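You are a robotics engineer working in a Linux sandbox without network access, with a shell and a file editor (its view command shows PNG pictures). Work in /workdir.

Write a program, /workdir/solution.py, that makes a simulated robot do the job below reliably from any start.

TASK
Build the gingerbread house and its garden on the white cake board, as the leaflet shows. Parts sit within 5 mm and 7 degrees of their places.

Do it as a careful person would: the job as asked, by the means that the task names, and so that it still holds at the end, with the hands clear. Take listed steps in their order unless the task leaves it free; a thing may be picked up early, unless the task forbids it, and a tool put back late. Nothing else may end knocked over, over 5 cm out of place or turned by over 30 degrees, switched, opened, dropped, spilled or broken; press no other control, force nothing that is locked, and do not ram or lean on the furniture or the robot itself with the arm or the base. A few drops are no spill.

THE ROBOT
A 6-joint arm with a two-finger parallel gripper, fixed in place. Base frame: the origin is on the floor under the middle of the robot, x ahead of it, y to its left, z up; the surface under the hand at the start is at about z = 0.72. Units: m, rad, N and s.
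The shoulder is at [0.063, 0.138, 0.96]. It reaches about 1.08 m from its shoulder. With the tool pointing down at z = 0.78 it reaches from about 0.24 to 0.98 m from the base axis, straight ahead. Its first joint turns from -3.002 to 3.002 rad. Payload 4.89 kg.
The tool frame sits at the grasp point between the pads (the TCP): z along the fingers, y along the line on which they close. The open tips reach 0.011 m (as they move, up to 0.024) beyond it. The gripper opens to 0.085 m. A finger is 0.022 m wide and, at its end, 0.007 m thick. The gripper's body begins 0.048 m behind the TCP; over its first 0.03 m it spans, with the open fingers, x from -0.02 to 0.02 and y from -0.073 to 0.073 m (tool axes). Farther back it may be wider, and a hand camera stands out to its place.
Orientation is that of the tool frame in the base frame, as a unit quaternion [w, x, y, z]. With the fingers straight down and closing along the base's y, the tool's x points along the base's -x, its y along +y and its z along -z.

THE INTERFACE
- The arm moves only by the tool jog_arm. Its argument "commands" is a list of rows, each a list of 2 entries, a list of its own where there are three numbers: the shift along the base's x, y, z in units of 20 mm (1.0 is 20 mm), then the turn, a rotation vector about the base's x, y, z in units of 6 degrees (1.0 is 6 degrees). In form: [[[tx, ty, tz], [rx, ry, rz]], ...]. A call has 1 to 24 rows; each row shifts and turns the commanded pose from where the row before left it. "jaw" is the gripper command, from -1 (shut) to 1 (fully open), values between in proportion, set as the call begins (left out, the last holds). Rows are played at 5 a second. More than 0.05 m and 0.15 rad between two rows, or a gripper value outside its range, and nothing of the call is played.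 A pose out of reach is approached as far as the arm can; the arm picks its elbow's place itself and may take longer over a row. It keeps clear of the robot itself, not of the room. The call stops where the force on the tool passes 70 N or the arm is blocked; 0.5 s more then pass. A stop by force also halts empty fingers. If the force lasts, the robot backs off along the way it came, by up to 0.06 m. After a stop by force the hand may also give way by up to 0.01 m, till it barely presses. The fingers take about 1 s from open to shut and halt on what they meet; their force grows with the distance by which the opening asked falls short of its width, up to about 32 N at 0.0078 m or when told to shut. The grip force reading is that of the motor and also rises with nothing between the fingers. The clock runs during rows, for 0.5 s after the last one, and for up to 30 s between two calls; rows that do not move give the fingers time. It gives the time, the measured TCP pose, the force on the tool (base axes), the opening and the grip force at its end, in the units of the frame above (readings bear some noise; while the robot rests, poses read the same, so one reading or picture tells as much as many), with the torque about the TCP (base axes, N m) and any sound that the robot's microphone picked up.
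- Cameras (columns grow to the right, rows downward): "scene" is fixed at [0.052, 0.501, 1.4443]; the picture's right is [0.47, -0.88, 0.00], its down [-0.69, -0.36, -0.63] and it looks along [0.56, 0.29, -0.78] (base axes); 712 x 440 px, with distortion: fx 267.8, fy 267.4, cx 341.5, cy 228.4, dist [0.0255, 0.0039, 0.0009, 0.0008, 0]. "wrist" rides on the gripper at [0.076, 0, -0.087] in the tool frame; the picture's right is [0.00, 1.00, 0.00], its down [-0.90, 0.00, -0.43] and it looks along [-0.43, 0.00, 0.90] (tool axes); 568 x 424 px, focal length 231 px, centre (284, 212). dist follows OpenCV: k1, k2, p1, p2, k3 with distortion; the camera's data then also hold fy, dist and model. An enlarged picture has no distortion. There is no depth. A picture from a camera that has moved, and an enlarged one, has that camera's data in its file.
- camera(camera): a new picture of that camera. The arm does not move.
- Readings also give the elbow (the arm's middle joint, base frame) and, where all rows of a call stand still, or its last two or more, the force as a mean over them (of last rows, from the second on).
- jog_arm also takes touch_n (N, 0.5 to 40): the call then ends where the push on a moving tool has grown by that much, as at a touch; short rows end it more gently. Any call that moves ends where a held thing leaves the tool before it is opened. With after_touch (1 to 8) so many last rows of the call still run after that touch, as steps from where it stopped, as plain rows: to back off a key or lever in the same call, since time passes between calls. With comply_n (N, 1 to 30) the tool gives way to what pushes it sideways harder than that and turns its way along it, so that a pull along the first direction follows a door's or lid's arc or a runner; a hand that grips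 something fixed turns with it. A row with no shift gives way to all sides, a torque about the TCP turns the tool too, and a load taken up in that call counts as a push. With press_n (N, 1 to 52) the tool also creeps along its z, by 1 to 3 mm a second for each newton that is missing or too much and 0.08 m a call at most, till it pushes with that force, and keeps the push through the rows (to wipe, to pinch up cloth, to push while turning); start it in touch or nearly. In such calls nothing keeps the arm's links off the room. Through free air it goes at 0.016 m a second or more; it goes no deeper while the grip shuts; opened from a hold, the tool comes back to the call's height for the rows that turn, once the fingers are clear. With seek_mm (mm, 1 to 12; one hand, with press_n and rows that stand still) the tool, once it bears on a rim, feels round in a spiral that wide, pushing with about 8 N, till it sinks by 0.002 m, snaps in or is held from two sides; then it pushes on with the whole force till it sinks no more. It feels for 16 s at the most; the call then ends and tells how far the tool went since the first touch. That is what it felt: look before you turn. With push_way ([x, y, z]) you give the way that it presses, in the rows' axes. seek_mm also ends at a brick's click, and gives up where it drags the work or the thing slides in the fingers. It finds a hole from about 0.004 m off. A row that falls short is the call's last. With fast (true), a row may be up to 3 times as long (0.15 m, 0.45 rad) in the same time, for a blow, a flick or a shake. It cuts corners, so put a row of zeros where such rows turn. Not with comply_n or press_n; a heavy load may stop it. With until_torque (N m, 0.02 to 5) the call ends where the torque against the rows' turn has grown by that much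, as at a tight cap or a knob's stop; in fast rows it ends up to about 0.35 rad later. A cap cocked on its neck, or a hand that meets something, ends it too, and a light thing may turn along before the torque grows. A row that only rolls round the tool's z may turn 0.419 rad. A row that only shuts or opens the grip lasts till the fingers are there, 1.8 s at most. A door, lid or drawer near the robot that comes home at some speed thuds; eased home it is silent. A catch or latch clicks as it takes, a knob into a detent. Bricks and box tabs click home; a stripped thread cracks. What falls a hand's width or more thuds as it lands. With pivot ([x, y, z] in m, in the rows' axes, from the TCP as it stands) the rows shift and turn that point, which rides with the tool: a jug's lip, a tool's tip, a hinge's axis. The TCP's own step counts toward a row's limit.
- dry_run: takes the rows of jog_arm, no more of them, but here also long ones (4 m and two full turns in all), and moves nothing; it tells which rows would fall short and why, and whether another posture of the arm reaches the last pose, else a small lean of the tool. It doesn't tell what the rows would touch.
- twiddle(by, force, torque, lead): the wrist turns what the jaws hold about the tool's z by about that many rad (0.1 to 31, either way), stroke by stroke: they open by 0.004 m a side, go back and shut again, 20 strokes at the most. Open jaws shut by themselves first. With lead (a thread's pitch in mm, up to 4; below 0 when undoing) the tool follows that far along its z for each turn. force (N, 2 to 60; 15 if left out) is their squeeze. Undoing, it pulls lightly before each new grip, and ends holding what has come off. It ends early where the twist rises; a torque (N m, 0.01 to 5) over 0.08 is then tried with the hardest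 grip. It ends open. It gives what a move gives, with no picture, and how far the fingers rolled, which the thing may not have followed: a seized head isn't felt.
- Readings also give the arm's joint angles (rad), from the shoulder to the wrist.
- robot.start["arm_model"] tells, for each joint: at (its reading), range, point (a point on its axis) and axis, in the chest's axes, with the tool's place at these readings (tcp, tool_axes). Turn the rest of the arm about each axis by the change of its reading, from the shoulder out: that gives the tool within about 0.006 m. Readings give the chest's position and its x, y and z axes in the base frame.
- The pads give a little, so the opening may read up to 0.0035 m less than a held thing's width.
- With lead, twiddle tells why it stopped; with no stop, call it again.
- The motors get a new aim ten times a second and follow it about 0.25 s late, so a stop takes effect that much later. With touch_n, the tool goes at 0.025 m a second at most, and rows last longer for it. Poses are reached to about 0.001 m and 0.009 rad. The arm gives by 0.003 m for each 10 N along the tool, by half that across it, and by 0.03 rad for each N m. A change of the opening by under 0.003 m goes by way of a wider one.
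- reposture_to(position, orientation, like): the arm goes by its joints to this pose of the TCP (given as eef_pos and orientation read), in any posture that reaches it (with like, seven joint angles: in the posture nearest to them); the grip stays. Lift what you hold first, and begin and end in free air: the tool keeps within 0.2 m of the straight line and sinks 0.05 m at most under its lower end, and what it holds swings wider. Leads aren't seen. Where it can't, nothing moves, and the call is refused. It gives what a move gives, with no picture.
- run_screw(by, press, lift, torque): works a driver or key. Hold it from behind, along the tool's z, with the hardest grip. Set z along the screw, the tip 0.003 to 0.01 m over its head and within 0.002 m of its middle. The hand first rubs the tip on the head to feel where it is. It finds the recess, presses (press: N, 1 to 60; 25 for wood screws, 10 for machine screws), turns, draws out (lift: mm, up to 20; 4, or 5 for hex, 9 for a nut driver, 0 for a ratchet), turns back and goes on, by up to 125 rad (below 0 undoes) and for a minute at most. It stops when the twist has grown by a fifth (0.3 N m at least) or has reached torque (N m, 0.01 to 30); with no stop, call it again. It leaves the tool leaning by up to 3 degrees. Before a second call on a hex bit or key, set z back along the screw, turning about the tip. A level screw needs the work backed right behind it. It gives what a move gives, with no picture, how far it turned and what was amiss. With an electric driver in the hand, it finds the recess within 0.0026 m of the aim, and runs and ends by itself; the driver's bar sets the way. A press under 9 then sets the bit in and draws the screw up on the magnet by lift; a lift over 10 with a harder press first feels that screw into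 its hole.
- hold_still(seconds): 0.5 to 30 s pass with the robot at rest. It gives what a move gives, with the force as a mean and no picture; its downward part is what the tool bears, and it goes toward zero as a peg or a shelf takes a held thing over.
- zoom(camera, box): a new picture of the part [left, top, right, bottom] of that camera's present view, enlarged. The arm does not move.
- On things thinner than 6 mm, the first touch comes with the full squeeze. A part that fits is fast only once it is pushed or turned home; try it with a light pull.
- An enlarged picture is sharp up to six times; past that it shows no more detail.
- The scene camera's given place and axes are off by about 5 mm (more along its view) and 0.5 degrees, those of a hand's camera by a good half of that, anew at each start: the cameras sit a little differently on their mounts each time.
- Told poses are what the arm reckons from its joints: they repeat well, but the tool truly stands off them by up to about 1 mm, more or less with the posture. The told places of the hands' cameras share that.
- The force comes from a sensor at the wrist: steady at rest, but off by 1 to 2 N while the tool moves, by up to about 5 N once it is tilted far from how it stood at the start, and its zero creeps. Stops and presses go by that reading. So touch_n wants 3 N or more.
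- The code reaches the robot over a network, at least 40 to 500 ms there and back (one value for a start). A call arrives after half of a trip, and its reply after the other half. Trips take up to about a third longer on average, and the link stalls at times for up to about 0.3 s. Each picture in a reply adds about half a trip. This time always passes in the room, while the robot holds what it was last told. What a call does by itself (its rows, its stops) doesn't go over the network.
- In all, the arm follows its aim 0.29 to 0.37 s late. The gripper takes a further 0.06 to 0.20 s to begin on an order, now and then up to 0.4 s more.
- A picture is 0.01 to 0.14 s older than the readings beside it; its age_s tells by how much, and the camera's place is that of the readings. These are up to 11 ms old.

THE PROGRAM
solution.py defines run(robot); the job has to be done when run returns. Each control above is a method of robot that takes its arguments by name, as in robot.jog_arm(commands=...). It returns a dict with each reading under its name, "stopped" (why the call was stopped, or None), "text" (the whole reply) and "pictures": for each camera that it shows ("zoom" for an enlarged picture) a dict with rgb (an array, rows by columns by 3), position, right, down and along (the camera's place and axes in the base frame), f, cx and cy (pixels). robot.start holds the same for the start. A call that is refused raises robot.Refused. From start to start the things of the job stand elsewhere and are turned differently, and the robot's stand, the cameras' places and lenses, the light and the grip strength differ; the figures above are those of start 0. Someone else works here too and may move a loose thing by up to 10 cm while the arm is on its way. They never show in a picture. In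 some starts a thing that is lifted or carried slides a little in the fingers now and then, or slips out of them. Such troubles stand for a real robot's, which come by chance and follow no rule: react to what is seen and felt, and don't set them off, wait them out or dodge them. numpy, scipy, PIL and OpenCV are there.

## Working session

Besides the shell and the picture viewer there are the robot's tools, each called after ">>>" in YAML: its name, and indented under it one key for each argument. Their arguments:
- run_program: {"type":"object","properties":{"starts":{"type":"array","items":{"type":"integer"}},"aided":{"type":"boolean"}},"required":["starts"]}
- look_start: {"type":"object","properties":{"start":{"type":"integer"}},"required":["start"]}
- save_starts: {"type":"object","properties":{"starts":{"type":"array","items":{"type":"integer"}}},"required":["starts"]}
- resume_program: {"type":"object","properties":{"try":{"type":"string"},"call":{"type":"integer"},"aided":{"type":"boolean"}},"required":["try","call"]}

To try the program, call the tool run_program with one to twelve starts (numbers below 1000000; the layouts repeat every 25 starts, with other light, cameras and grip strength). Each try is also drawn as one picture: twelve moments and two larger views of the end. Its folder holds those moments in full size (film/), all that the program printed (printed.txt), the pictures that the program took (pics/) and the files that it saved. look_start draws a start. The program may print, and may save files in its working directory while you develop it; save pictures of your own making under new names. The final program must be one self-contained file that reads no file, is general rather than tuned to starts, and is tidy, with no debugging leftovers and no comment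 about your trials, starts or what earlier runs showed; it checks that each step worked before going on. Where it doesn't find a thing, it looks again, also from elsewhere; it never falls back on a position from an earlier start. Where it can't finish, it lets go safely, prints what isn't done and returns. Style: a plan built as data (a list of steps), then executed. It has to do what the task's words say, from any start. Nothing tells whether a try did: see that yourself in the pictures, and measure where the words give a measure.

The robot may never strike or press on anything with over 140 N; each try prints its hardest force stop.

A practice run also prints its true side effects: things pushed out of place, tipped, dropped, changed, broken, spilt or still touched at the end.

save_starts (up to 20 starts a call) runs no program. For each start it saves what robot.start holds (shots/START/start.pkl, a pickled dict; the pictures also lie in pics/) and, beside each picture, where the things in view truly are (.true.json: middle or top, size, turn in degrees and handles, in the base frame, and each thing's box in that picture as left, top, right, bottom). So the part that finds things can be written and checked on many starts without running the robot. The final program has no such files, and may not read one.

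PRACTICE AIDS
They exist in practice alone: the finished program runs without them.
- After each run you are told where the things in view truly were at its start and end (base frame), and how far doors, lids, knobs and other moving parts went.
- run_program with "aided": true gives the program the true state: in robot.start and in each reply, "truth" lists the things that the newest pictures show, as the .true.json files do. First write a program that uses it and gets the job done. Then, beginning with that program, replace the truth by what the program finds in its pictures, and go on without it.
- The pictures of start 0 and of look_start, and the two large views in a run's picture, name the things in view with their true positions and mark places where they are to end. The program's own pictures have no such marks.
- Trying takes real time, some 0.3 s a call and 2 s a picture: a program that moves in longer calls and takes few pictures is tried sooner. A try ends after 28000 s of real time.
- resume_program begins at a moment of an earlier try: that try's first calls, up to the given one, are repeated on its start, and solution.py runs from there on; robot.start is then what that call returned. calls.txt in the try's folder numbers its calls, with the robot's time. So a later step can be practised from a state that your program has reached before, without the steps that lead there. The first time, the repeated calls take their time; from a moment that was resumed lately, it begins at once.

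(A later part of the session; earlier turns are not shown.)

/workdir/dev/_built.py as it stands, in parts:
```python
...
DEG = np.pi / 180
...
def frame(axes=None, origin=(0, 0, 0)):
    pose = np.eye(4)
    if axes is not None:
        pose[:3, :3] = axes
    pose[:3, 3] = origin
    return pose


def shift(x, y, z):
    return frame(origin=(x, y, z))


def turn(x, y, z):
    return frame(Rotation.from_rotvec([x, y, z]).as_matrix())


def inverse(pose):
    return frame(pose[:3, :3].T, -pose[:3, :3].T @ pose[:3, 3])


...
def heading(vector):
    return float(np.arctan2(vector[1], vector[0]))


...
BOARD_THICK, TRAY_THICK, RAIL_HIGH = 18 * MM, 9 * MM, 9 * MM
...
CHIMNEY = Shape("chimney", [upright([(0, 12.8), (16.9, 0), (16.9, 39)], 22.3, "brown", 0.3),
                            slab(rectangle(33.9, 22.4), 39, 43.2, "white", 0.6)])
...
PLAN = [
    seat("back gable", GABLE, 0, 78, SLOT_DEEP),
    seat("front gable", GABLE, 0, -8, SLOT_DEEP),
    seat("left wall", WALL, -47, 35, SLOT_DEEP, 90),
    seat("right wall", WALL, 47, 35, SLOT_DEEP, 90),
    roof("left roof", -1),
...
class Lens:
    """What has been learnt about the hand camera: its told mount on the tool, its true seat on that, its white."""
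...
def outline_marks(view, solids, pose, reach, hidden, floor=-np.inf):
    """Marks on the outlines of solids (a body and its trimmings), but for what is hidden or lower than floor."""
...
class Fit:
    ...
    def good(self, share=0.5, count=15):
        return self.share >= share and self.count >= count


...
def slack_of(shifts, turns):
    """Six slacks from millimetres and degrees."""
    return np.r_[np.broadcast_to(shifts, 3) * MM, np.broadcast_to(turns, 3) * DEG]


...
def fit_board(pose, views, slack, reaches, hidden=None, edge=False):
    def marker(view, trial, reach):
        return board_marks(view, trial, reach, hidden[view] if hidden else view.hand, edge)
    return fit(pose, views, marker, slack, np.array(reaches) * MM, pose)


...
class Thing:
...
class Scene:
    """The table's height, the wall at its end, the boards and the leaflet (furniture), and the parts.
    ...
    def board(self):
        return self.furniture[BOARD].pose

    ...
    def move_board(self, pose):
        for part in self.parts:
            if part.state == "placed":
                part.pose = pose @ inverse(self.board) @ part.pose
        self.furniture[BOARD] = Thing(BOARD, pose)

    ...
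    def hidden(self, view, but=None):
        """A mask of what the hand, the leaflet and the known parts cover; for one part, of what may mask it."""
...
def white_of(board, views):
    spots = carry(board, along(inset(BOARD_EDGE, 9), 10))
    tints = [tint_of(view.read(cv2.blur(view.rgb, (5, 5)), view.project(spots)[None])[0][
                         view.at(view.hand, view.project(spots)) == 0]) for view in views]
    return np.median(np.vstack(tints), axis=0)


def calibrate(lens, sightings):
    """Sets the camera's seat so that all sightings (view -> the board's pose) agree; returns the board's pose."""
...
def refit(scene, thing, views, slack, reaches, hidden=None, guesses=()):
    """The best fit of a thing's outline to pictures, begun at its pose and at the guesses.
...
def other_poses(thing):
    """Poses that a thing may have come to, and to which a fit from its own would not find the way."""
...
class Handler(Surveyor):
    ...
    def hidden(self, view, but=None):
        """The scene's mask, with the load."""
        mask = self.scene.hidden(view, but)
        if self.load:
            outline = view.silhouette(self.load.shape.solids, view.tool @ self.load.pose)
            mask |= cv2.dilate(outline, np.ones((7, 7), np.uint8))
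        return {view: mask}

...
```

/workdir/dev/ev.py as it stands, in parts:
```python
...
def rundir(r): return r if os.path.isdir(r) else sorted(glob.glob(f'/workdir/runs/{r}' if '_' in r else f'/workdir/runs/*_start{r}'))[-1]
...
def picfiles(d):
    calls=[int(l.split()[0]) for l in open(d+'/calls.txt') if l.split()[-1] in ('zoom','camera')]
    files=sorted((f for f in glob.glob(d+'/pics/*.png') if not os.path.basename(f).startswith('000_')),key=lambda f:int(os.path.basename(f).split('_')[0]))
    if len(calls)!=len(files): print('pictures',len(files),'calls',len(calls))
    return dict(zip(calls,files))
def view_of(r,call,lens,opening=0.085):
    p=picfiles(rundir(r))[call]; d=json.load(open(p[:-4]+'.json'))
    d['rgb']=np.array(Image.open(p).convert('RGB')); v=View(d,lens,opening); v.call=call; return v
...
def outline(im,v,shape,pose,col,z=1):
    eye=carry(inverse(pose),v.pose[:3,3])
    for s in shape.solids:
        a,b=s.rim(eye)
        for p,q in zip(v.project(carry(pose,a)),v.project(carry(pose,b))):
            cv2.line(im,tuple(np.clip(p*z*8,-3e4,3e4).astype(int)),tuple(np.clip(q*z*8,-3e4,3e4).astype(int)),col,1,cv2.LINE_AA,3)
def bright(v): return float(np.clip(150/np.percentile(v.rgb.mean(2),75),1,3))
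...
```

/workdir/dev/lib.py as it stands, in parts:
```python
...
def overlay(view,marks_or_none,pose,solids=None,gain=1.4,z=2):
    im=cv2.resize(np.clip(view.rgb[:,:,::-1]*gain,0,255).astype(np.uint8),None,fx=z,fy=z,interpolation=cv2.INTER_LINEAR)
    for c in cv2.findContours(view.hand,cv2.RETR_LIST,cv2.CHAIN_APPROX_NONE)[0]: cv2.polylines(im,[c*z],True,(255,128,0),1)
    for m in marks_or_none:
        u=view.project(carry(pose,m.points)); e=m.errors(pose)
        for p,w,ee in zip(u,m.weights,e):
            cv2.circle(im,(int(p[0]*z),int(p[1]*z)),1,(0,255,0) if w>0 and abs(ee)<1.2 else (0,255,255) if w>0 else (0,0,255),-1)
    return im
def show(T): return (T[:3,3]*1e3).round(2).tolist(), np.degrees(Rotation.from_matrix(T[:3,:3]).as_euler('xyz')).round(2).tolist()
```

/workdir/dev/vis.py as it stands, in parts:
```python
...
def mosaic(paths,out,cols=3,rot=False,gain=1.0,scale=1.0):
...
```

View /workdir/pics/m.png

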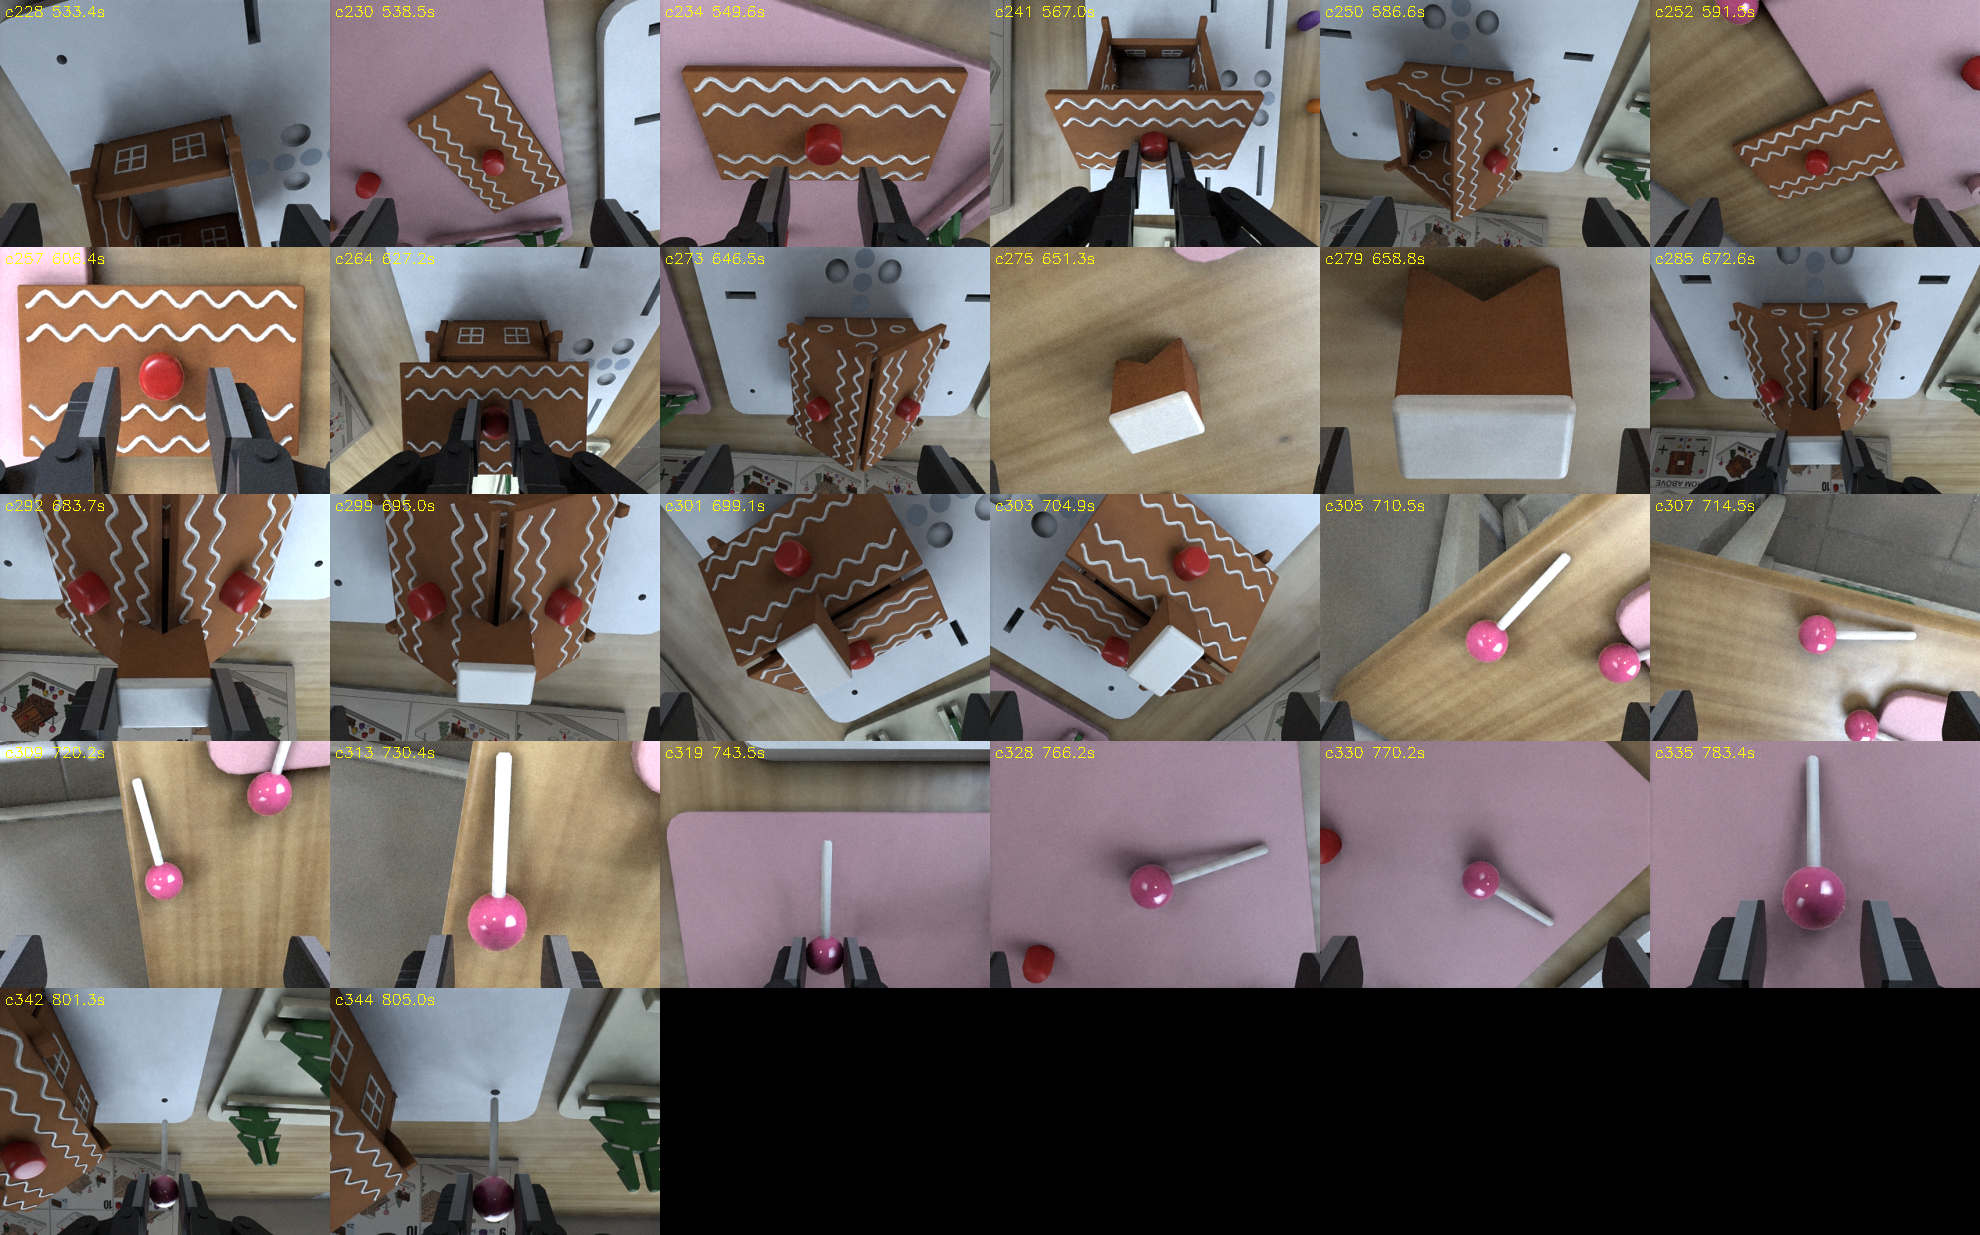

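```bash
cd /workdir; sed -n '/^class Lens/,$p' src/c_vision.py
```

```text
class Lens:
    """What has been learnt about the hand camera: its told mount on the tool, its true seat on that, its white."""

    def __init__(self):
        self.mount, self.seat, self.sightings = CAMERA, np.eye(4), 0
        self.white = np.array([-0.1, 0.1])

    def note_mount(self, mount):
        self.sightings += 1
        self.mount = nudged(self.mount, offset(self.mount, mount) / self.sightings)

    def kinship(self, rgb, colour, tables=TINT_TABLES):
        """How far inside a material's range of tints each colour lies."""
        cells = np.clip((tint_of(rgb) - self.white) / TINT_STEP + TINT_CELLS / 2 + 0.5, 0, TINT_CELLS - 1).astype(int)
        return tables[colour][cells[..., 1], cells[..., 0]]

    def glare(self, rgb, colour):
        """How surely each colour is that of a sweet, more or less washed out by the light that it mirrors."""
        return softly(self.kinship(rgb, colour, GLARE_TABLES) + 0.05, 0.04)


class View:
    """One picture of the hand camera."""

    def __init__(self, picture, lens, opening):
        self.lens, self.f, self.centre = lens, picture["f"], np.array([picture["cx"], picture["cy"]])
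        axes = np.column_stack([picture[name] for name in ("right", "down", "along")])
        self.told = frame(Rotation.from_matrix(axes).as_matrix(), picture["position"])
        self.rgb = picture["rgb"].astype(np.float32)
        self.size = np.array(self.rgb.shape[1::-1])
        self.hand = self.hand_mask(opening)

    @property
    def pose(self):
        return self.told @ self.lens.seat

    @property
    def tool(self):
        return self.told @ inverse(self.lens.mount)

    def pixels(self, seen):
        return self.centre + self.f * seen[..., :2] / np.maximum(seen[..., 2:], 5 * MM)

    def project(self, points):
        return self.pixels(carry(inverse(self.pose), points))

    def scale(self, point):
        """Pixels to the metre at that point."""
        return self.f / max(carry(inverse(self.pose), point)[2], 0.02)

    def rays(self, pixels):
        depths = np.ones(np.shape(pixels)[:-1] + (1,))
        return np.concatenate([(pixels - self.centre) / self.f, depths], -1) @ self.pose[:3, :3].T

    def on_plane(self, pixels, z):
        rays, eye = self.rays(pixels), self.pose[:3, 3]
        return eye + rays * (z - eye[2]) / np.minimum(rays[..., 2:], -0.02)

    def blank(self):
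        return np.zeros(self.rgb.shape[:2], np.uint8)

    def hand_mask(self, opening):
        mask = self.blank()
        balls = gripper_balls(opening)
        seen = carry(inverse(self.lens.mount @ self.lens.seat), balls[:, :3])
        angles = np.arange(8) * np.pi / 4
        for middle, radius in zip(seen, balls[:, 3] * 1.15 + 0.7 * MM):
            if middle[2] > radius + 10 * MM:
                side = unit(np.cross(middle, [0, 1, 0]))
                ring = np.outer(np.cos(angles), side) + np.outer(np.sin(angles), unit(np.cross(middle, side)))
                cv2.fillConvexPoly(mask, np.clip(self.pixels(middle + radius * ring), -4000, 4000).astype(np.int32), 1)
        return mask

    def read(self, image, pixels, outside=0):
        """The image's values at a grid of pixel places."""
        places = (pixels - 0.5).astype(np.float32)
        return cv2.remap(image, places[..., 0], places[..., 1], cv2.INTER_LINEAR, borderValue=outside)

    def at(self, mask, pixels, outside=1):
        inside = ((pixels >= 0) & (pixels < self.size)).all(-1)
        cells = np.clip(pixels, 0, self.size - 1).astype(int)
        return np.where(inside, mask[cells[..., 1], cells[..., 0]], outside)

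    def holds(self, point):
        return carry(inverse(self.pose), point)[2] > 0.03 and self.at(self.blank(), self.project(point)) == 0

    def shows(self, colour, scale):
        """How surely each pixel has that colour, bridging lines of icing; how pale, white or dark it is."""
        smooth = cv2.GaussianBlur(self.rgb, (0, 0), max(0.7, 0.4 * MM * scale))
        if colour == "pale":
            return np.clip(1 + (tint_of(smooth)[..., 1] - self.lens.white[1]) / 0.8, 0, 1).astype(np.float32)
        if colour == "white":
            light = np.log(smooth[..., 1] + smooth[..., 2] + 10)
            return 0.5 + 0.6 * (light - np.median(light[self.hand == 0]))
        bridge = np.ones((2 * int((7 if colour == "dark" else 2.5) * MM * scale) + 3,) * 2, np.uint8)
        if colour == "dark":
            light = np.log(smooth.mean(2) + 5)
            return np.clip(cv2.morphologyEx(light, cv2.MORPH_BLACKHAT, bridge) / 0.5, 0, 1)
        likeness = softly(self.lens.kinship(smooth, colour), 0.055).astype(np.float32)
        if colour == "brown":
            likeness *= np.clip((tint_of(smooth)[..., 0] - self.lens.white[0]) / 0.55, 0, 1.1) ** 1.5
        return cv2.morphologyEx(likeness, cv2.MORPH_CLOSE, bridge) if colour in ("brown", "green") else likeness

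    def silhouette(self, solids, pose, mask=None):
        mask = self.blank() if mask is None else mask
        local = inverse(self.pose) @ pose
        for solid in solids:
            seen = carry(local, solid.points)
            if seen[:, 2].min() > 10 * MM:
                solid.paint(mask, self.pixels(seen), inverse(local)[:3, 3])
        return mask


# ---------------------------------------------------------------- fitting shapes to pictures

@dataclass
class Marks:
    """Points of a shape's outline, and where a picture has that outline."""
    view: View
    points: np.ndarray
    normals: np.ndarray
    found: np.ndarray
    weights: np.ndarray

    def errors(self, pose):
        return ((self.view.project(carry(pose, self.points)) - self.found) * self.normals).sum(1)


def spread(view, pose, starts, ends, gap=5.0):
    """Points along edges, a few pixels apart, with their pixels and the edges' normals in the picture."""
    run = view.project(carry(pose, ends)) - view.project(carry(pose, starts))
    length = np.minimum(np.linalg.norm(run, axis=1), 2000)
    counts = np.where(length > 0.7, np.maximum(length // gap, 1), 0).astype(int)
    edge = np.repeat(np.arange(len(counts)), counts)
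    share = (np.arange(len(edge)) - (np.cumsum(counts) - counts)[edge] + 0.5) / counts[edge]
    points = starts[edge] + share[:, None] * (ends - starts)[edge]
    return points, view.project(carry(pose, points)), unit(run[edge][:, ::-1] * [-1, 1])


def find_edges(view, points, pixels, normals, reach, judge):
    """Along each normal, the sharpest step that judge(inside, outside) takes for the one sought."""
    if not len(points):
        return Marks(view, points, normals, pixels, np.zeros(0))
    side = 5
    steps = 0.5 * np.arange(-int(2 * reach) - 2 * side, int(2 * reach) + 2 * side + 1)
    places = pixels[:, None] + normals[:, None] * steps[None, :, None]
    across = normals[:, None, ::-1] * [-1, 1]
    profile = sum(view.read(view.rgb, places + k * across) for k in (-1.0, 0.0, 1.0)) / 3
    smooth = gaussian_filter1d(profile, 1.6, axis=1)
    trust = judge(smooth[:, :-2 * side], smooth[:, 2 * side:])
    slope = np.linalg.norm(gaussian_filter1d(profile, 1.6, axis=1, order=1), axis=2)[:, side:-side]
    steps = steps[side:-side]
    peaks = (slope >= np.roll(slope, 1, 1)) & (slope > np.roll(slope, -1, 1)) & (abs(steps) <= reach)
    contrast = slope / (smooth[:, side:-side].mean(2) + 10)
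    score = peaks * trust * np.sqrt(contrast) * (1 - 0.5 * (steps / (reach + side)) ** 2)
    row, best = np.arange(len(points)), np.clip(score.argmax(1), 1, len(steps) - 2)
    before, top, after = slope[row, best - 1], slope[row, best], slope[row, best + 1]
    place = steps[best] + 0.25 * np.clip((before - after) / np.minimum(before - 2 * top + after, -1e-6), -1, 1)
    weights = (score[row, best] > 0) * trust[row, best] * np.clip(contrast[row, best] / 0.015, 0, 1)
    return Marks(view, points, normals, pixels + normals * place[:, None], weights * (weights > 0.15))


def colour_judge(lens, colour):
    """A measure of whether an edge has that colour inside and another outside."""
    def judge(inside, outside):
        if colour == "white":
            within, without = (np.linalg.norm(tint_of(side) - lens.white, axis=-1) for side in (inside, outside))
            return np.maximum(np.clip((without - within) / 0.12, 0, 1), darker_inside(outside, inside))
        within, without = lens.kinship(inside, colour), lens.kinship(outside, colour)
        apart = (np.minimum(within, 0.07) - without) / 0.1
        if colour == "brown":
            apart = np.maximum(apart, (tint_of(inside) - tint_of(outside))[..., 0] / 0.15 - 0.3)
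        trust = np.clip(apart, 0, 1) * softly(within + 0.08, 0.04)
        if colour in GLOSSY:
            glinting = any_step(inside, outside) * softly(-without, 0.04) * lens.glare(inside, colour)
            trust = np.maximum(trust, 0.45 * glinting)
        return trust
    return judge


def darker_inside(inside, outside):
    return np.clip((np.log((outside.mean(-1) + 5) / (inside.mean(-1) + 5)) - 0.03) / 0.1, 0, 1)


def any_step(inside, outside):
    tinted = np.clip(np.linalg.norm(tint_of(inside) - tint_of(outside), axis=-1) / 0.15 - 0.2, 0, 1)
    return np.maximum(tinted, np.maximum(darker_inside(inside, outside), darker_inside(outside, inside)))


def nearer(trimming, body, eye):
    """Whether an eye is on the trimming's side of the body."""
    return (eye - trimming.points.mean(0))[2] * (trimming.points.mean(0) - body.points.mean(0))[2] > 0


def unhidden(view, hidden, pixels, normals):
    margin = ((pixels > 4) & (pixels < view.size - 4)).all(1)
    return margin & ~np.any([view.at(hidden, pixels + k * normals) for k in (-3, 0, 3)], 0)


def outline_marks(view, solids, pose, reach, hidden, floor=-np.inf):
    """Marks on the outlines of solids (a body and its trimmings), but for what is hidden or lower than floor."""
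    eye, marks = carry(inverse(pose), view.pose[:3, 3]), []
    whole, trimmings = view.silhouette(solids, pose), view.silhouette(solids[1:], pose)
    for solid in (solid for solid in solids if solid.colour):
        points, pixels, normals = spread(view, pose, *solid.rim(eye))
        keep, judge = carry(pose, points)[:, 2] > floor, colour_judge(view.lens, solid.colour)
        free = view.at(whole, pixels + 2 * normals) == 0
        if solid is solids[0]:
            keep &= unhidden(view, hidden, pixels, normals) & free & (view.at(trimmings, pixels - 2 * normals) == 0)
        else:
            keep &= unhidden(view, hidden & COVERED, pixels, normals) & (free | nearer(solid, solids[0], eye))
            judge = any_step if solid.colour == "white" else judge
        marks.append(find_edges(view, points[keep], pixels[keep], normals[keep], reach, judge))
    return marks


def rim_marks(view, pose, reach, hidden, rims, judge):
    rims = [np.c_[rim, np.zeros(len(rim))] * MM for rim in rims]
    points, pixels, normals = spread(view, pose, np.vstack(rims), np.vstack([np.roll(rim, -1, 0) for rim in rims]))
    keep = unhidden(view, hidden, pixels, normals)
    return find_edges(view, points[keep], pixels[keep], normals[keep], reach, judge)


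def board_marks(view, pose, reach, hidden, edge=False):
    """Marks on the rims of the cake board's slots, holes and wells; if asked, lighter ones on its edge too."""
    marks = [rim_marks(view, pose, reach, hidden, SLOTS + HOLES + WELLS, darker_inside)]
    if edge:
        marks.append(rim_marks(view, pose, reach, hidden, [BOARD_EDGE],
                               lambda inside, outside: 0.4 * darker_inside(outside, inside)))
    return marks


@dataclass
class Fit:
    pose: np.ndarray
    sought: int         # outline points that should show
    count: int          # those found in place
    fill: float = 0.0   # how much of the body shows in the right colour

    @property
    def share(self):
        return self.count / max(self.sought, 1)

    @property
    def merit(self):
        return self.share * self.fill * self.count / (self.count + 4)

    def good(self, share=0.5, count=15):
        return self.share >= share and self.count >= count


def fit(pose, views, marker, slack, reaches, about):
    """Moves a pose till the marks of marker(view, pose, reach in pixels) lie on its outline.

    slack says how far it is likely to be off, in shifts and turns in the axes of about; reaches (m) narrow the search.
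    """
    start, step, weight = pose, np.zeros(6), 1 / np.asarray(slack, float) ** 2
    axes, marks = about[:3, :3], []
    scales = {view: view.scale(about[:3, 3]) for view in views}
    for reach in reaches:
        marks = [m for view in views for m in marker(view, pose, float(np.clip(reach * scales[view], 2, 45)))]
        for _ in range(4):
            normal, pull = np.diag(weight), -weight * step
            for m in marks:
                camera, world = m.view.pose, carry(pose, m.points)
                seen = carry(inverse(camera), world)
                slope = np.c_[m.normals, -(m.normals * seen[:, :2]).sum(1) / seen[:, 2]] * m.view.f / seen[:, 2:]
                slope = slope @ camera[:3, :3].T
                rows = np.c_[slope @ axes, np.cross(world - carry(about, step[:3]), slope) @ axes]
                errors, width = m.errors(pose), max(0.7, reach * scales[m.view] / 3)
                trust = m.weights / (1 + (errors / width) ** 2) ** 2 / (4 + width ** 2)
                normal = normal + rows.T @ (rows * trust[:, None])
                pull = pull - rows.T @ (errors * trust)
            step = step + np.linalg.solve(normal, pull)
            pose = nudged(about, step) @ inverse(about) @ start
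    close = [(m.weights > 0) & (abs(m.errors(pose)) < max(1.2, 0.45 * MM * scales[m.view])) for m in marks]
    close = np.concatenate(close + [np.zeros(0, bool)])
    return Fit(pose, len(close), int(close.sum()))


def slack_of(shifts, turns):
    """Six slacks from millimetres and degrees."""
    return np.r_[np.broadcast_to(shifts, 3) * MM, np.broadcast_to(turns, 3) * DEG]


def fit_shape(shape, pose, views, slack, reaches, hidden=None, floor=-np.inf, about=None):
    def marker(view, trial, reach):
        return outline_marks(view, shape.solids, trial, reach, hidden[view] if hidden else view.hand, floor)
    about = frame(origin=carry(pose, shape.middle)) if about is None else about
    return fit(pose, views, marker, slack, np.array(reaches) * MM, about)


def fit_board(pose, views, slack, reaches, hidden=None, edge=False):
    def marker(view, trial, reach):
        return board_marks(view, trial, reach, hidden[view] if hidden else view.hand, edge)
    return fit(pose, views, marker, slack, np.array(reaches) * MM, pose)
```

```bash
cd /workdir; sed -n '/^def refit/,/^def candidates/p' src/f_find.py; sed -n 280,304p runs/036_start704/calls.txt | tr '\n' ';'; sed -n 40,80p dev/ev.py; grep -h -B14 "CHECK chimney" runs/034_start69[3-5]/log.txt | cut -c1-170 | grep -v steer | head -50; grep -h "CHECK chimney" runs/03[124]*/log.txt | cut -c1-120
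```

```text
def refit(scene, thing, views, slack, reaches, hidden=None, guesses=()):
    """The best fit of a thing's outline to pictures, begun at its pose and at the guesses.

    The slack of an upright thing goes by its own axes.
    """
    shape, floor, favour = thing.shape, floor_under(scene, thing), 0.1 * (thing.standing or thing.state == "placed")
    hidden = hidden or {view: scene.hidden(view, thing) for view in views}
    about = frame(thing.pose[:3, :3] if thing.upright else None, thing.middle)
    starts = [(thing.pose, reaches[-2:])] * bool(len(guesses)) + [(pose, reaches) for pose in (thing.pose, *guesses)]
    fits = [fit_shape(shape, pose, views, slack, each, hidden, floor, about) for pose, each in starts]
    for found in fits:
        found.fill = fill_of(shape, found.pose, views, hidden, floor)
    bonuses = [favour * (pose is thing.pose) for pose, _ in starts]
    return max(zip(fits, bonuses), key=lambda pair: pair[0].merit + 0.01 * pair[0].fill + pair[1])[0]


def end_for_end(thing):
    """The pose in which a chimney or a gumdrop would fill the same room the other way round."""
    if thing.shape is CHIMNEY or thing.shape in GUMDROPS.values():
        return [pivoted(thing.pose, thing.shape.middle, turn(0, np.pi, 0))]
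    return []


def other_poses(thing):
    """Poses that a thing may have come to, and to which a fit from its own would not find the way."""
    pose, half = thing.pose, thing.shape.half_base
    if thing.standing and thing.state == "placed":
        return ([pivoted(pose, (end * half, 0, 0), turn(0, end * rise * MM / (2 * half), 0))
                 for end in (-1, 1) for rise in (7, 14)] + [moved(pose, rise * MM * UP) for rise in (7, 14, 26)])
    if thing.standing:
        return [pose @ turn(lean * DEG, 0, 0) for lean in (-9, 9)]
    if thing.shape is LOLLIPOP and thing.state == "placed":
        return [pivoted(pose, HOLE_DEEP / 2 * MM * UP, turn(*4.5 * DEG * level(way * DEG)))
                for way in range(0, 360, 60)]
    if thing.shape in GUMDROPS.values():
        under = patch_at(thing.middle, thing.corners[:, 2].min())
        return [under] + [under @ turn(0, 0, yaw * DEG) @ resting(thing.shape, ON_SIDE) for yaw in range(0, 360, 45)]
    return end_for_end(thing)


# How a biscuit may have moved: along the pads, out of the fingers, and round between them.
SLIDES = np.meshgrid(np.arange(-3, 3.1, 0.3) * MM, np.arange(-6, 19, 0.3) * MM, np.arange(-12, 12.1, 0.3) * DEG)
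SLIDES = np.stack(SLIDES, -1).reshape(-1, 3).astype(np.float32)


def corners_in_sight(outline, eye):
    """Which corners of a biscuit's outline (x, z) an eye in its plane can see."""
    contour, shares = (outline / MM).astype(np.float32), np.linspace(0.02, 0.7, 60)[:, None]
    return np.array([all(cv2.pointPolygonTest(contour, tuple(point / MM), False) < 0
                         for point in corner + shares * (eye - corner)) for corner in outline])


def edge_steps(view, colour, pixels, scale, covered):
    """For every half row of a strip through those pixels: how surely the colour begins there, how surely it ends,
    how surely there is a crease, and how much of another colour the strip has had up to there."""
    rows, pixels = np.arange(0, view.size[1], 0.5), pixels[pixels[:, 1].argsort()]
    columns = np.interp(rows, pixels[:, 1], pixels[:, 0]) + np.linspace(-1, 1, 9)[:, None] * MM * scale
    strip = np.stack(np.broadcast_arrays(columns, rows), -1)
    profile = view.read(view.rgb, strip).mean(0)
    smooth = gaussian_filter1d(profile, 1.6, axis=0)
    slope, light = np.linalg.norm(gaussian_filter1d(profile, 1.6, axis=0, order=1), axis=1), smooth.mean(1)
    steps = slope / (maximum_filter1d(slope, 7) + 1e-9) * np.clip((slope - 0.5) / (light + 25) / 0.012, 0, 1)
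    leeway, border = 2 * int(MM * scale) + 1, abs(rows - rows.mean()) > rows.mean() - 4
    unseen = maximum_filter1d(view.at(covered, strip[4]), 3 * leeway) > 0
    usual = np.percentile(light[(rows > pixels[0, 1]) & (rows < pixels[-1, 1]) | border], 65)
    kin = np.maximum(softly(view.lens.kinship(smooth, colour) + 0.02, 0.04), np.clip(2 - 4 * light / usual, 0, 1))
    begins, ends = (steps * (0.3 + 0.7 * np.roll(kin, -inward)) * (1 - 0.6 * np.roll(kin, inward))
                    for inward in (5, -5))
    foreign = (kin < 0.4) & (light > 1.15 * usual) & ~unseen
    return [np.select([border, unseen], [0.25, 0.6], maximum_filter1d(each, width))
            for each, width in ((begins, 1), (ends, leeway), (steps, leeway))] + [np.cumsum(foreign)]


def slide_of(thing, view, about, hidden, bumped):
    """How a biscuit has slid and turned between the pads, by where its corners show along its edge."""
    outline = thing.shape.solids[0].points.reshape(4, -1, 3)[1] * (1, 0, 1)
    seen = corners_in_sight(outline[:, ::2], carry(inverse(thing.pose), view.pose[:3, 3])[::2])
    pixels, scale = view.project(carry(thing.pose, outline[seen])), view.scale(thing.middle)
    begins, ends, crease, foreign = edge_steps(view, thing.shape.colour, pixels, scale, hidden & ~view.hand)
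    x, y, z = carry(inverse(about) @ thing.pose, outline).T.astype(np.float32)[..., None]
    cos, sin = np.cos(SLIDES[:, 2]), np.sin(SLIDES[:, 2])
    x, z = x * cos + z * sin + SLIDES[:, 0], z * cos - x * sin + SLIDES[:, 1]
    down, depth = (a * x + b * y + c * z + d for a, b, c, d in (inverse(view.pose) @ about)[1:3].astype(np.float32))
    rows = np.clip(2 * (view.centre[1] + view.f * down / depth) + 0.5, 4, len(ends) - 5).astype(int)
    top, bottom, between = rows.min(0), rows.max(0), rows[seen][pixels[:, 1].argsort()[1:-1]]
    score = begins[top] + ends[bottom] + 0.7 * crease[between].sum(0) / max(len(between), 1) ** 0.7
    score -= 0.3 * np.log1p(foreign[bottom - 4] - foreign[top + 4])
    score -= 0.1 * np.log1p((SLIDES / (0.8 * MM, 2 * MM, (2 if bumped else 0.5) * DEG)) ** 2).sum(1)
    still = (abs(SLIDES) < (1.6 * MM, 0.4 * MM, 0.4 * DEG)).all(1)
    along, out, angle = SLIDES[score.argmax()] * (score.max() > score[still].max() + (0.3 if bumped else 0.55))
    return shift(along, 0, out) @ turn(0, angle, 0)


def stick_ends(view, pose):
    """How surely a picture has a lollipop's stick up to its end and not beyond, from -1 to 1."""
    side = 2.5 * MM * unit(np.cross(UP, carry(inverse(pose), view.pose[:3, 3])))
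    points = np.array([z * MM * UP + k * side for z in range(-8, 9) if z for k in (-1, 1)])
    pixels = view.project(carry(pose, points))
    marks = find_edges(view, points, pixels, unit(view.project(carry(pose, points * (2, 2, 1))) - pixels), 2, any_step)
    return 2 * np.mean(np.sign(points[:, 2]) * (marks.weights > 0) * (abs(marks.errors(pose)) < 1.2))


def fit_held(scene, thing, pinch, view, doubt):
    """A fit of the thing in the fingers; the doubt is "fresh" after the grasp, "bumped" after a touch, or "slight"."""
    shape, hidden, play = thing.shape, {view: scene.hidden(view, thing)}, pinch.play
    about = frame(view.tool[:3, :3], carry(thing.pose, pinch.spots.mean(0)))

    def fitted(shifts, turns, reaches, change=np.eye(4)):
        start = about @ change @ inverse(about) @ thing.pose
        return fit_shape(shape, start, [view], slack_of(shifts, turns), reaches, hidden, about=about)

    if shape.flat and not pinch.edgewise:
        slide = slide_of(thing, view, about, hidden[view], doubt == "bumped")
        slack = ((2, 1, 0.4), (0.15, 0.15, 1)) if doubt == "fresh" else ((0.7, 0.4, 0.3), (0.1, 0.1, 0.4))
        slid, stayed = (fitted(*slack, (2, 1, 0.4), change) for change in (slide, np.eye(4)))
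        return stayed if stayed.count > 1.25 * slid.count else slid
    if doubt == "slight":
        found = fitted((0.7, 0.4, 0.3), (play / 2, 1, play / 2), (2, 1, 0.4))
        if found.good(0.7, 8):
            return found
    if shape is LOLLIPOP:
        aside = unit(np.cross([0, 1, 0], about[:3, :3].T @ thing.pose[:3, 2]))
        fits = [fitted((1, 0.6, 1), play, (4, 2, 1, 0.5), turn(0, pitch * DEG, 0) @ turn(*aside * yaw * DEG))
                for pitch in (0, -9, 9, -18, 18, -30, 30) for yaw in (0, -4, 4, -8, 8, -13, 13)]
        return max(fits, key=lambda found: (2 * found.count - found.sought + 25 * stick_ends(view, found.pose)
                                            + 3 * (found is fits[0])))
    stayed = [fitted((2, 0.6, 2), (play, 4, play), reaches) for reaches in ((2, 1, 0.4), (4, 2, 1, 0.4))]
    sagged = [fitted((0.3, 0.6, 2), (play, 4, play), (3, 1.5, 0.4), shift(*-sag * MM * about[2, :3]))
              for sag in range(3, 18, 2)]
    stayed, sagged = (max(fits, key=lambda found: found.count + 2 * (found is fits[0])) for fits in (stayed, sagged))
    return sagged if sagged.count > stayed.count + 1 + 0.12 * stayed.sought and sagged.share > stayed.share else stayed


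def candidates(scene, shape, views, patch, half, step, count):
280 660.2 s jog_arm;281 663.3 s jog_arm;282 664.9 s jog_arm;283 667.0 s jog_arm;284 672.1 s jog_arm;285 672.6 s zoom;286 675.1 s jog_arm;287 677.0 s jog_arm;288 679.1 s jog_arm;289 680.4 s jog_arm;290 681.6 s jog_arm;291 683.3 s jog_arm;292 683.7 s zoom;293 685.9 s jog_arm;294 687.7 s jog_arm;295 689.4 s jog_arm;296 691.2 s jog_arm;297 692.8 s jog_arm;298 694.6 s jog_arm;299 695.0 s zoom;300 698.6 s jog_arm;301 699.1 s zoom;302 704.4 s jog_arm;303 704.9 s zoom;304 710.1 s jog_arm;        sh=NAMES[e['name']]; pose=e['fitted']; th=next((t for t in sc.parts if np.allclose(t.pose,e['prior'])),None)
        marks=outline_marks(v,sh.solids,pose,2.5,sc.hidden(v,th) if th else v.hand,floor_under(sc,th) if th else -np.inf)
    im=overlay(v,marks,pose,gain=bright(v),z=z)
    if es and 'name' in e and len(sum([list(m.weights) for m in marks],[]))<25: outline(im,v,sh,pose,(255,0,255),z)
    cv2.putText(im,str(call),(4,16),0,0.55,(0,0,0),3); cv2.putText(im,str(call),(4,16),0,0.55,(255,255,255),1)
    return im
if __name__=='__main__':
    r=sys.argv[1]; E=events(r); ims=[picture(r,int(c),E) for c in sys.argv[2:]]
    vis.mosaic(ims,'/workdir/pics/m.png',2 if len(ims) in (2,4) else 3,True,scale=1 if len(ims)<=4 else 0.8)
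   FEEL True h 3.1
STEP chimney c347 t758 real 1166
   refit c350 chimney merit 0.55 fill 1.00 n 165/294 moved [6.81, -1.48, -1.39] [-2.8, -3.9, 179.8]
   refit c352 chimney merit 0.63 fill 1.00 n 138/214 moved [1.44, -0.59, -2.76] [-1.3, -0.3, -0.2]
   plan cpu 20.7 from [618.0, 226.0, 740.0] up 0.01 lean 49>40 cost 3.43 hold [0.0, 14.1, 36.8] [180.0, 40.0, 90.0] 
   refit c358 chimney merit 0.83 fill 1.00 n 266/316 moved [1.2, -0.35, -0.21] [0.7, 0.1, 0.2]
      c361 t806 follow 1 {'jaw': 31.7} z 753.4 F [1.8, 0.4, 1.8] open 34.7 sq 9.8 
   load c365 share 0.98 n 51 grip pt [-0.05, -0.16, 0.63] turn(tool) [-0.2, -0.9, 0.1] foot(world) [-0.37, 0.77, -0.44]
   board c365 share 1.00 n 185 [-0.22, -0.28, 0.33] [0.0, 0.0, -0.0] True
   lower c369 TOUCH at [-0.1, -0.4, 1.2] F [2.5, -0.7, -0.3] sq 9.7
   FEEL True h 1.2
   refit c374 chimney merit 0.90 fill 1.00 n 78/82 moved [0.12, -0.39, 1.26] [1.4, -0.5, -0.0]
   board c374 share 1.00 n 102 [-0.02, 0.05, -0.45] [-0.0, 0.0, 0.1] True
   CHECK chimney True 1.8 mm 1.5 deg merit 0.90 [0.3, 34.9, 88.2] [-1.0, 1.1, 179.9]
--
   board c188 share 1.00 n 326 [-0.27, -0.03, 0.0] [0.0, -0.0, 0.0] True
   CHECK right roof True 0.6 mm 0.5 deg merit 0.96 [29.1, 35.5, 66.8] [0.1, 40.2, -0.3]
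STEP chimney c188 t435 real 732
   refit c190 chimney merit 0.91 fill 1.00 n 137/146 moved [0.28, -0.15, -0.03] [0.6, -0.1, 0.6]
   plan cpu 0.8 from [724.0, 271.0, 739.0] up 1.00 lean 1>0 cost 0.13 hold [0.0, 0.0, 43.7] [180.0, 0.0, 180.0] 
   refit c194 chimney merit 0.87 fill 1.00 n 217/244 moved [-0.25, -0.08, 0.72] [0.2, 0.2, -0.4]
      c197 t453 follow 1 {'jaw': 20.2} z 763.7 F [0.1, 0.5, 0.4] open 22.4 sq 7.8 
   load c200 share 0.93 n 25 grip pt [0.1, -0.0, 0.05] turn(tool) [0.0, -0.2, -0.0] foot(world) [0.02, 0.0, -0.05]
   board c200 share 1.00 n 231 [0.31, -0.05, 0.03] [0.0, 0.0, -0.0] True
   lower c203 TOUCH at [-0.2, 0.1, 1.7] F [0.2, -0.2, 1.1] sq 7.8
   FEEL True h 1.7
   refit c208 chimney merit 0.81 fill 1.00 n 68/79 moved [0.11, 0.49, 0.58] [1.3, -1.1, -0.0]
   board c208 share 1.00 n 97 [-0.2, -0.19, -0.01] [-0.0, 0.0, 0.0] True
   CHECK chimney True 0.9 mm 1.7 deg merit 0.81 [-1.3, 34.8, 87.1] [0.0, -1.7, 179.9]
--
   board c193 share 1.00 n 264 [-0.18, -0.07, -0.02] [0.0, -0.0, 0.0] True
   CHECK right roof True 0.7 mm 0.1 deg merit 0.69 [29.3, 34.8, 66.6] [-0.1, 40.1, -0.1]
STEP chimney c193 t406 real 708
   refit c195 chimney merit 0.90 fill 1.00 n 144/156 moved [-0.68, 0.02, 0.64] [-0.5, 0.0, -0.4]
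   plan cpu 0.9 from [491.0, 182.0, 739.0] up 1.00 lean 1>0 cost 0.11 hold [0.0, 0.0, 43.7] [180.0, 0.0, 0.0] 
   refit c199 chimney merit 0.92 fill 1.00 n 231/246 moved [0.92, 0.33, 0.17] [-0.1, -0.5, 0.1]
      c202 t424 follow 1 {'jaw': 20.2} z 763.6 F [0.2, -0.5, 0.4] open 22.9 sq 8.8 
   load c205 share 0.96 n 26 grip pt [0.58, 0.0, 0.51] turn(tool) [-0.0, -0.4, 0.0] foot(world) [-0.28, -0.28, -0.51]
   board c205 share 1.00 n 229 [0.01, 0.07, 0.03] [0.0, -0.0, -0.0] True
   lower c208 TOUCH at [-0.6, -0.3, 1.8] F [0.3, -0.2, 0.5] sq 8.5
   FEEL True h 1.8
   refit c213 chimney merit 0.79 fill 1.00 n 64/76 moved [0.47, -0.3, 1.09] [1.4, -0.5, 0.6]
   board c213 share 1.00 n 103 [0.02, -0.15, -0.04] [-0.0, 0.0, 0.0] True
   CHECK chimney True 1.2 mm 1.6 deg merit 0.79 [0.7, 34.8, 87.6] [-0.5, 1.4, -179.5]
   CHECK chimney True 1.3 mm 1.0 deg merit 0.94 [0.3, 35.1, 87.7] [0.7, 0.6, -0.2]
   CHECK chimney True 1.7 mm 0.4 deg merit 0.93 [-0.1, 34.6, 88.1] [-0.4, -0.2, -179.9]
   CHECK chimney True 1.3 mm 1.9 deg merit 0.82 [0.4, 35.2, 87.5] [0.9, 1.0, -1.3]
   CHECK chimney True 1.0 mm 1.1 deg merit 0.82 [0.4, 35.7, 87.4] [1.1, 0.0, -0.0]
   CHECK chimney True 0.8 mm 2.0 deg merit 0.80 [0.2, 35.0, 86.5] [-2.0, 0.1, -180.0]
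   CHECK chimney True 1.3 mm 1.3 deg merit 0.93 [-0.2, 33.6, 87.5] [1.2, -0.2, 179.8]
   CHECK chimney True 1.3 mm 0.8 deg merit 0.88 [-0.5, 34.9, 87.6] [0.8, -0.2, -0.0]
   CHECK chimney True 1.6 mm 0.7 deg merit 0.87 [0.2, 35.0, 88.1] [-0.6, -0.4, -179.9]
   CHECK chimney True 1.4 mm 0.6 deg merit 0.81 [-1.1, 34.6, 87.5] [-0.1, -0.6, -179.8]
   CHECK chimney True 1.8 mm 0.7 deg merit 0.92 [0.1, 35.2, 88.3] [0.5, -0.4, -0.1]
   CHECK chimney True 2.1 mm 0.6 deg merit 0.84 [-0.3, 35.5, 88.5] [0.6, -0.2, -0.0]
   CHECK chimney True 1.7 mm 1.1 deg merit 0.78 [-0.3, 35.4, 88.1] [-0.5, 0.5, -179.1]
   CHECK chimney True 1.5 mm 0.5 deg merit 0.85 [-0.2, 35.1, 88.0] [0.5, 0.1, -0.0]
   CHECK chimney True 1.7 mm 1.2 deg merit 0.91 [0.3, 35.0, 88.2] [-0.5, 1.0, 179.8]
   CHECK chimney True 1.7 mm 0.3 deg merit 0.89 [-0.4, 35.2, 88.2] [-0.2, 0.2, 179.9]
   CHECK chimney True 0.8 mm 0.8 deg merit 0.81 [0.3, 35.2, 87.2] [0.8, -0.0, 0.0]
   CHECK chimney True 0.7 mm 1.2 deg merit 0.79 [-0.3, 35.3, 87.1] [-1.2, 0.1, 179.7]
   CHECK chimney True 2.9 mm 1.3 deg merit 0.87 [-0.1, 36.6, 88.8] [0.2, 1.1, 179.3]
   CHECK chimney True 1.8 mm 0.8 deg merit 0.73 [0.9, 35.7, 88.1] [0.1, -0.7, 0.2]
   CHECK chimney True 0.8 mm 1.3 deg merit 0.82 [-0.3, 36.0, 87.1] [1.0, 0.6, 0.5]
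   CHECK chimney True 1.5 mm 0.3 deg merit 0.89 [-0.0, 35.1, 88.0] [0.2, -0.0, -0.1]
   CHECK chimney True 1.8 mm 0.8 deg merit 0.78 [-0.3, 36.1, 88.1] [0.8, 0.1, 0.0]
   CHECK chimney True 1.9 mm 0.5 deg merit 0.93 [0.0, 35.1, 88.4] [0.4, 0.2, 0.2]
   CHECK chimney True 1.1 mm 1.1 deg merit 0.92 [-0.3, 35.4, 87.2] [-0.5, 1.0, -179.8]
   CHECK chimney True 1.7 mm 0.4 deg merit 0.93 [-0.4, 35.0, 88.1] [0.4, 0.0, -0.1]
   CHECK chimney True 1.5 mm 0.7 deg merit 0.87 [-0.2, 35.7, 87.9] [-0.6, -0.1, -179.8]
   CHECK chimney True 1.1 mm 1.0 deg merit 0.89 [0.0, 35.4, 87.6] [-0.9, 0.1, 179.9]
   CHECK chimney True 0.3 mm 0.9 deg merit 0.77 [-0.1, 35.3, 86.8] [0.8, 0.4, -0.2]
   CHECK chimney True 2.2 mm 1.1 deg merit 0.86 [0.1, 36.5, 88.0] [0.1, 1.0, 179.6]
   CHECK chimney True 1.8 mm 1.5 deg merit 0.90 [0.3, 34.9, 88.2] [-1.0, 1.1, 179.9]
   CHECK chimney True 0.9 mm 1.7 deg merit 0.81 [-1.3, 34.8, 87.1] [0.0, -1.7, 179.9]
   CHECK chimney True 1.2 mm 1.6 deg merit 0.79 [0.7, 34.8, 87.6] [-0.5, 1.4, -179.5]
   CHECK chimney True 1.8 mm 0.7 deg merit 0.89 [-0.1, 35.6, 88.2] [0.7, 0.2, 0.1]
   CHECK chimney True 1.8 mm 0.6 deg merit 0.77 [0.1, 36.2, 87.9] [0.5, 0.3, 0.1]
```

```bash
cd /workdir/dev; cat > pure.py <<'E'
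"""state for a run without a log: lens and board from the survey's pictures"""
from ev import *
def surveyed(r,board):
    lens=Lens(); pf=picfiles(rundir(r)); calls=sorted(pf)[:9]
    views=[view_of(r,c,lens) for c in calls[1:]]
    s={}
    for v in views:
        f=fit_board(board,[v],slack_of(4,(0.3,0.3,1.5)),(5,3,1.5,0.7),None,True)
        if f.good(0.55,25): s[v]=f.pose
    b=calibrate(lens,s); b=frame(origin=b[:3,3])@turn(0,0,heading(b[:3,0]))
    lens.white=white_of(b,views[:3])
    sc=Scene(); sc.move_board(b); sc.top=b[2,3]-BOARD_THICK; sc.clutter=0
    return lens,sc
E
cat > /tmp/c1.py <<'E'
from pure import *
r='036_start704'
lens,sc=surveyed(r,shift(0.537,0.53,0.738)@turn(0,0,-45*DEG)); print(show(sc.board),show(lens.seat),lens.white)
for st in PLAN[:6]: sc.parts.append(Thing(st.shape,sc.board@st.place,'placed'))
goal=sc.board@PLAN[6].place
def rel(p): return show(inverse(sc.board)@p)
ims=[]
def draw(v,pose,th):
    im=overlay(v,outline_marks(v,CHIMNEY.solids,pose,2.5,sc.hidden(v,th)),pose,gain=bright(v),z=1); outline(im,v,CHIMNEY,pose,(255,0,255),1); ims.append(im)
vs=[view_of(r,c,lens) for c in (299,301,303)]
for v in vs:
    th=Thing(CHIMNEY,goal,'placed')
    f=refit(sc,th,[v],slack_of(2,3),(5,3,1.5,0.6),guesses=other_poses(th)); print(v.call,'merit %.2f fill %.2f %d/%d'%(f.merit,f.fill,f.count,f.sought),rel(f.pose)); draw(v,f.pose,th)
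for v in vs:
    th=Thing(CHIMNEY,goal@shift(0,0.008,0.001),'placed')
    f=refit(sc,th,[v],slack_of(2,3),(5,3,1.5,0.6),guesses=other_poses(th)); print(v.call,'merit %.2f fill %.2f %d/%d'%(f.merit,f.fill,f.count,f.sought),rel(f.pose)); draw(v,f.pose,th)
vis.mosaic(ims,'/workdir/pics/m.png',3,True,scale=1)
for c in (279,285,292): 
    v=view_of(r,c,lens,0.034); print(c,rel(v.tool),show(v.tool))
E
PYTHONPATH=.:$PYTHONPATH python3 /tmp/c1.py
```

```text
([537.49, 530.46, 738.4], [0.0, 0.0, -45.01]) ([-1.55, 1.76, -1.48], [-0.26, 0.1, -0.13]) [-0.08292937  0.07584429]
299 merit 0.29 fill 1.00 26/79 ([-0.09, 34.78, 87.21], [0.82, 0.33, 0.18])
301 merit 0.21 fill 0.77 23/73 ([-0.0, 35.35, 86.7], [-0.56, 0.47, -0.04])
303 merit 0.40 fill 0.97 34/74 ([0.62, 34.72, 87.02], [0.41, -0.45, -0.21])
299 merit 0.86 fill 1.00 71/78 ([0.17, 42.27, 87.71], [0.67, 0.05, -0.02])
301 merit 0.74 fill 1.00 58/73 ([0.6, 42.91, 88.13], [1.09, 0.45, 0.01])
303 merit 0.89 fill 1.00 70/74 ([0.0, 42.72, 88.13], [1.27, -0.12, 0.02])
279 ([459.46, 142.87, 59.64], [-179.57, 19.8, -92.16]) ([963.35, 306.49, 798.04], [-179.57, 19.8, -137.17])
285 ([0.93, 29.63, 149.12], [179.86, 19.56, -90.13]) ([559.1, 550.75, 887.52], [179.86, 19.56, -135.14])
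292 ([1.19, 27.55, 149.69], [179.8, 23.72, -90.12]) ([557.82, 549.1, 888.09], [179.8, 23.72, -135.14])
```

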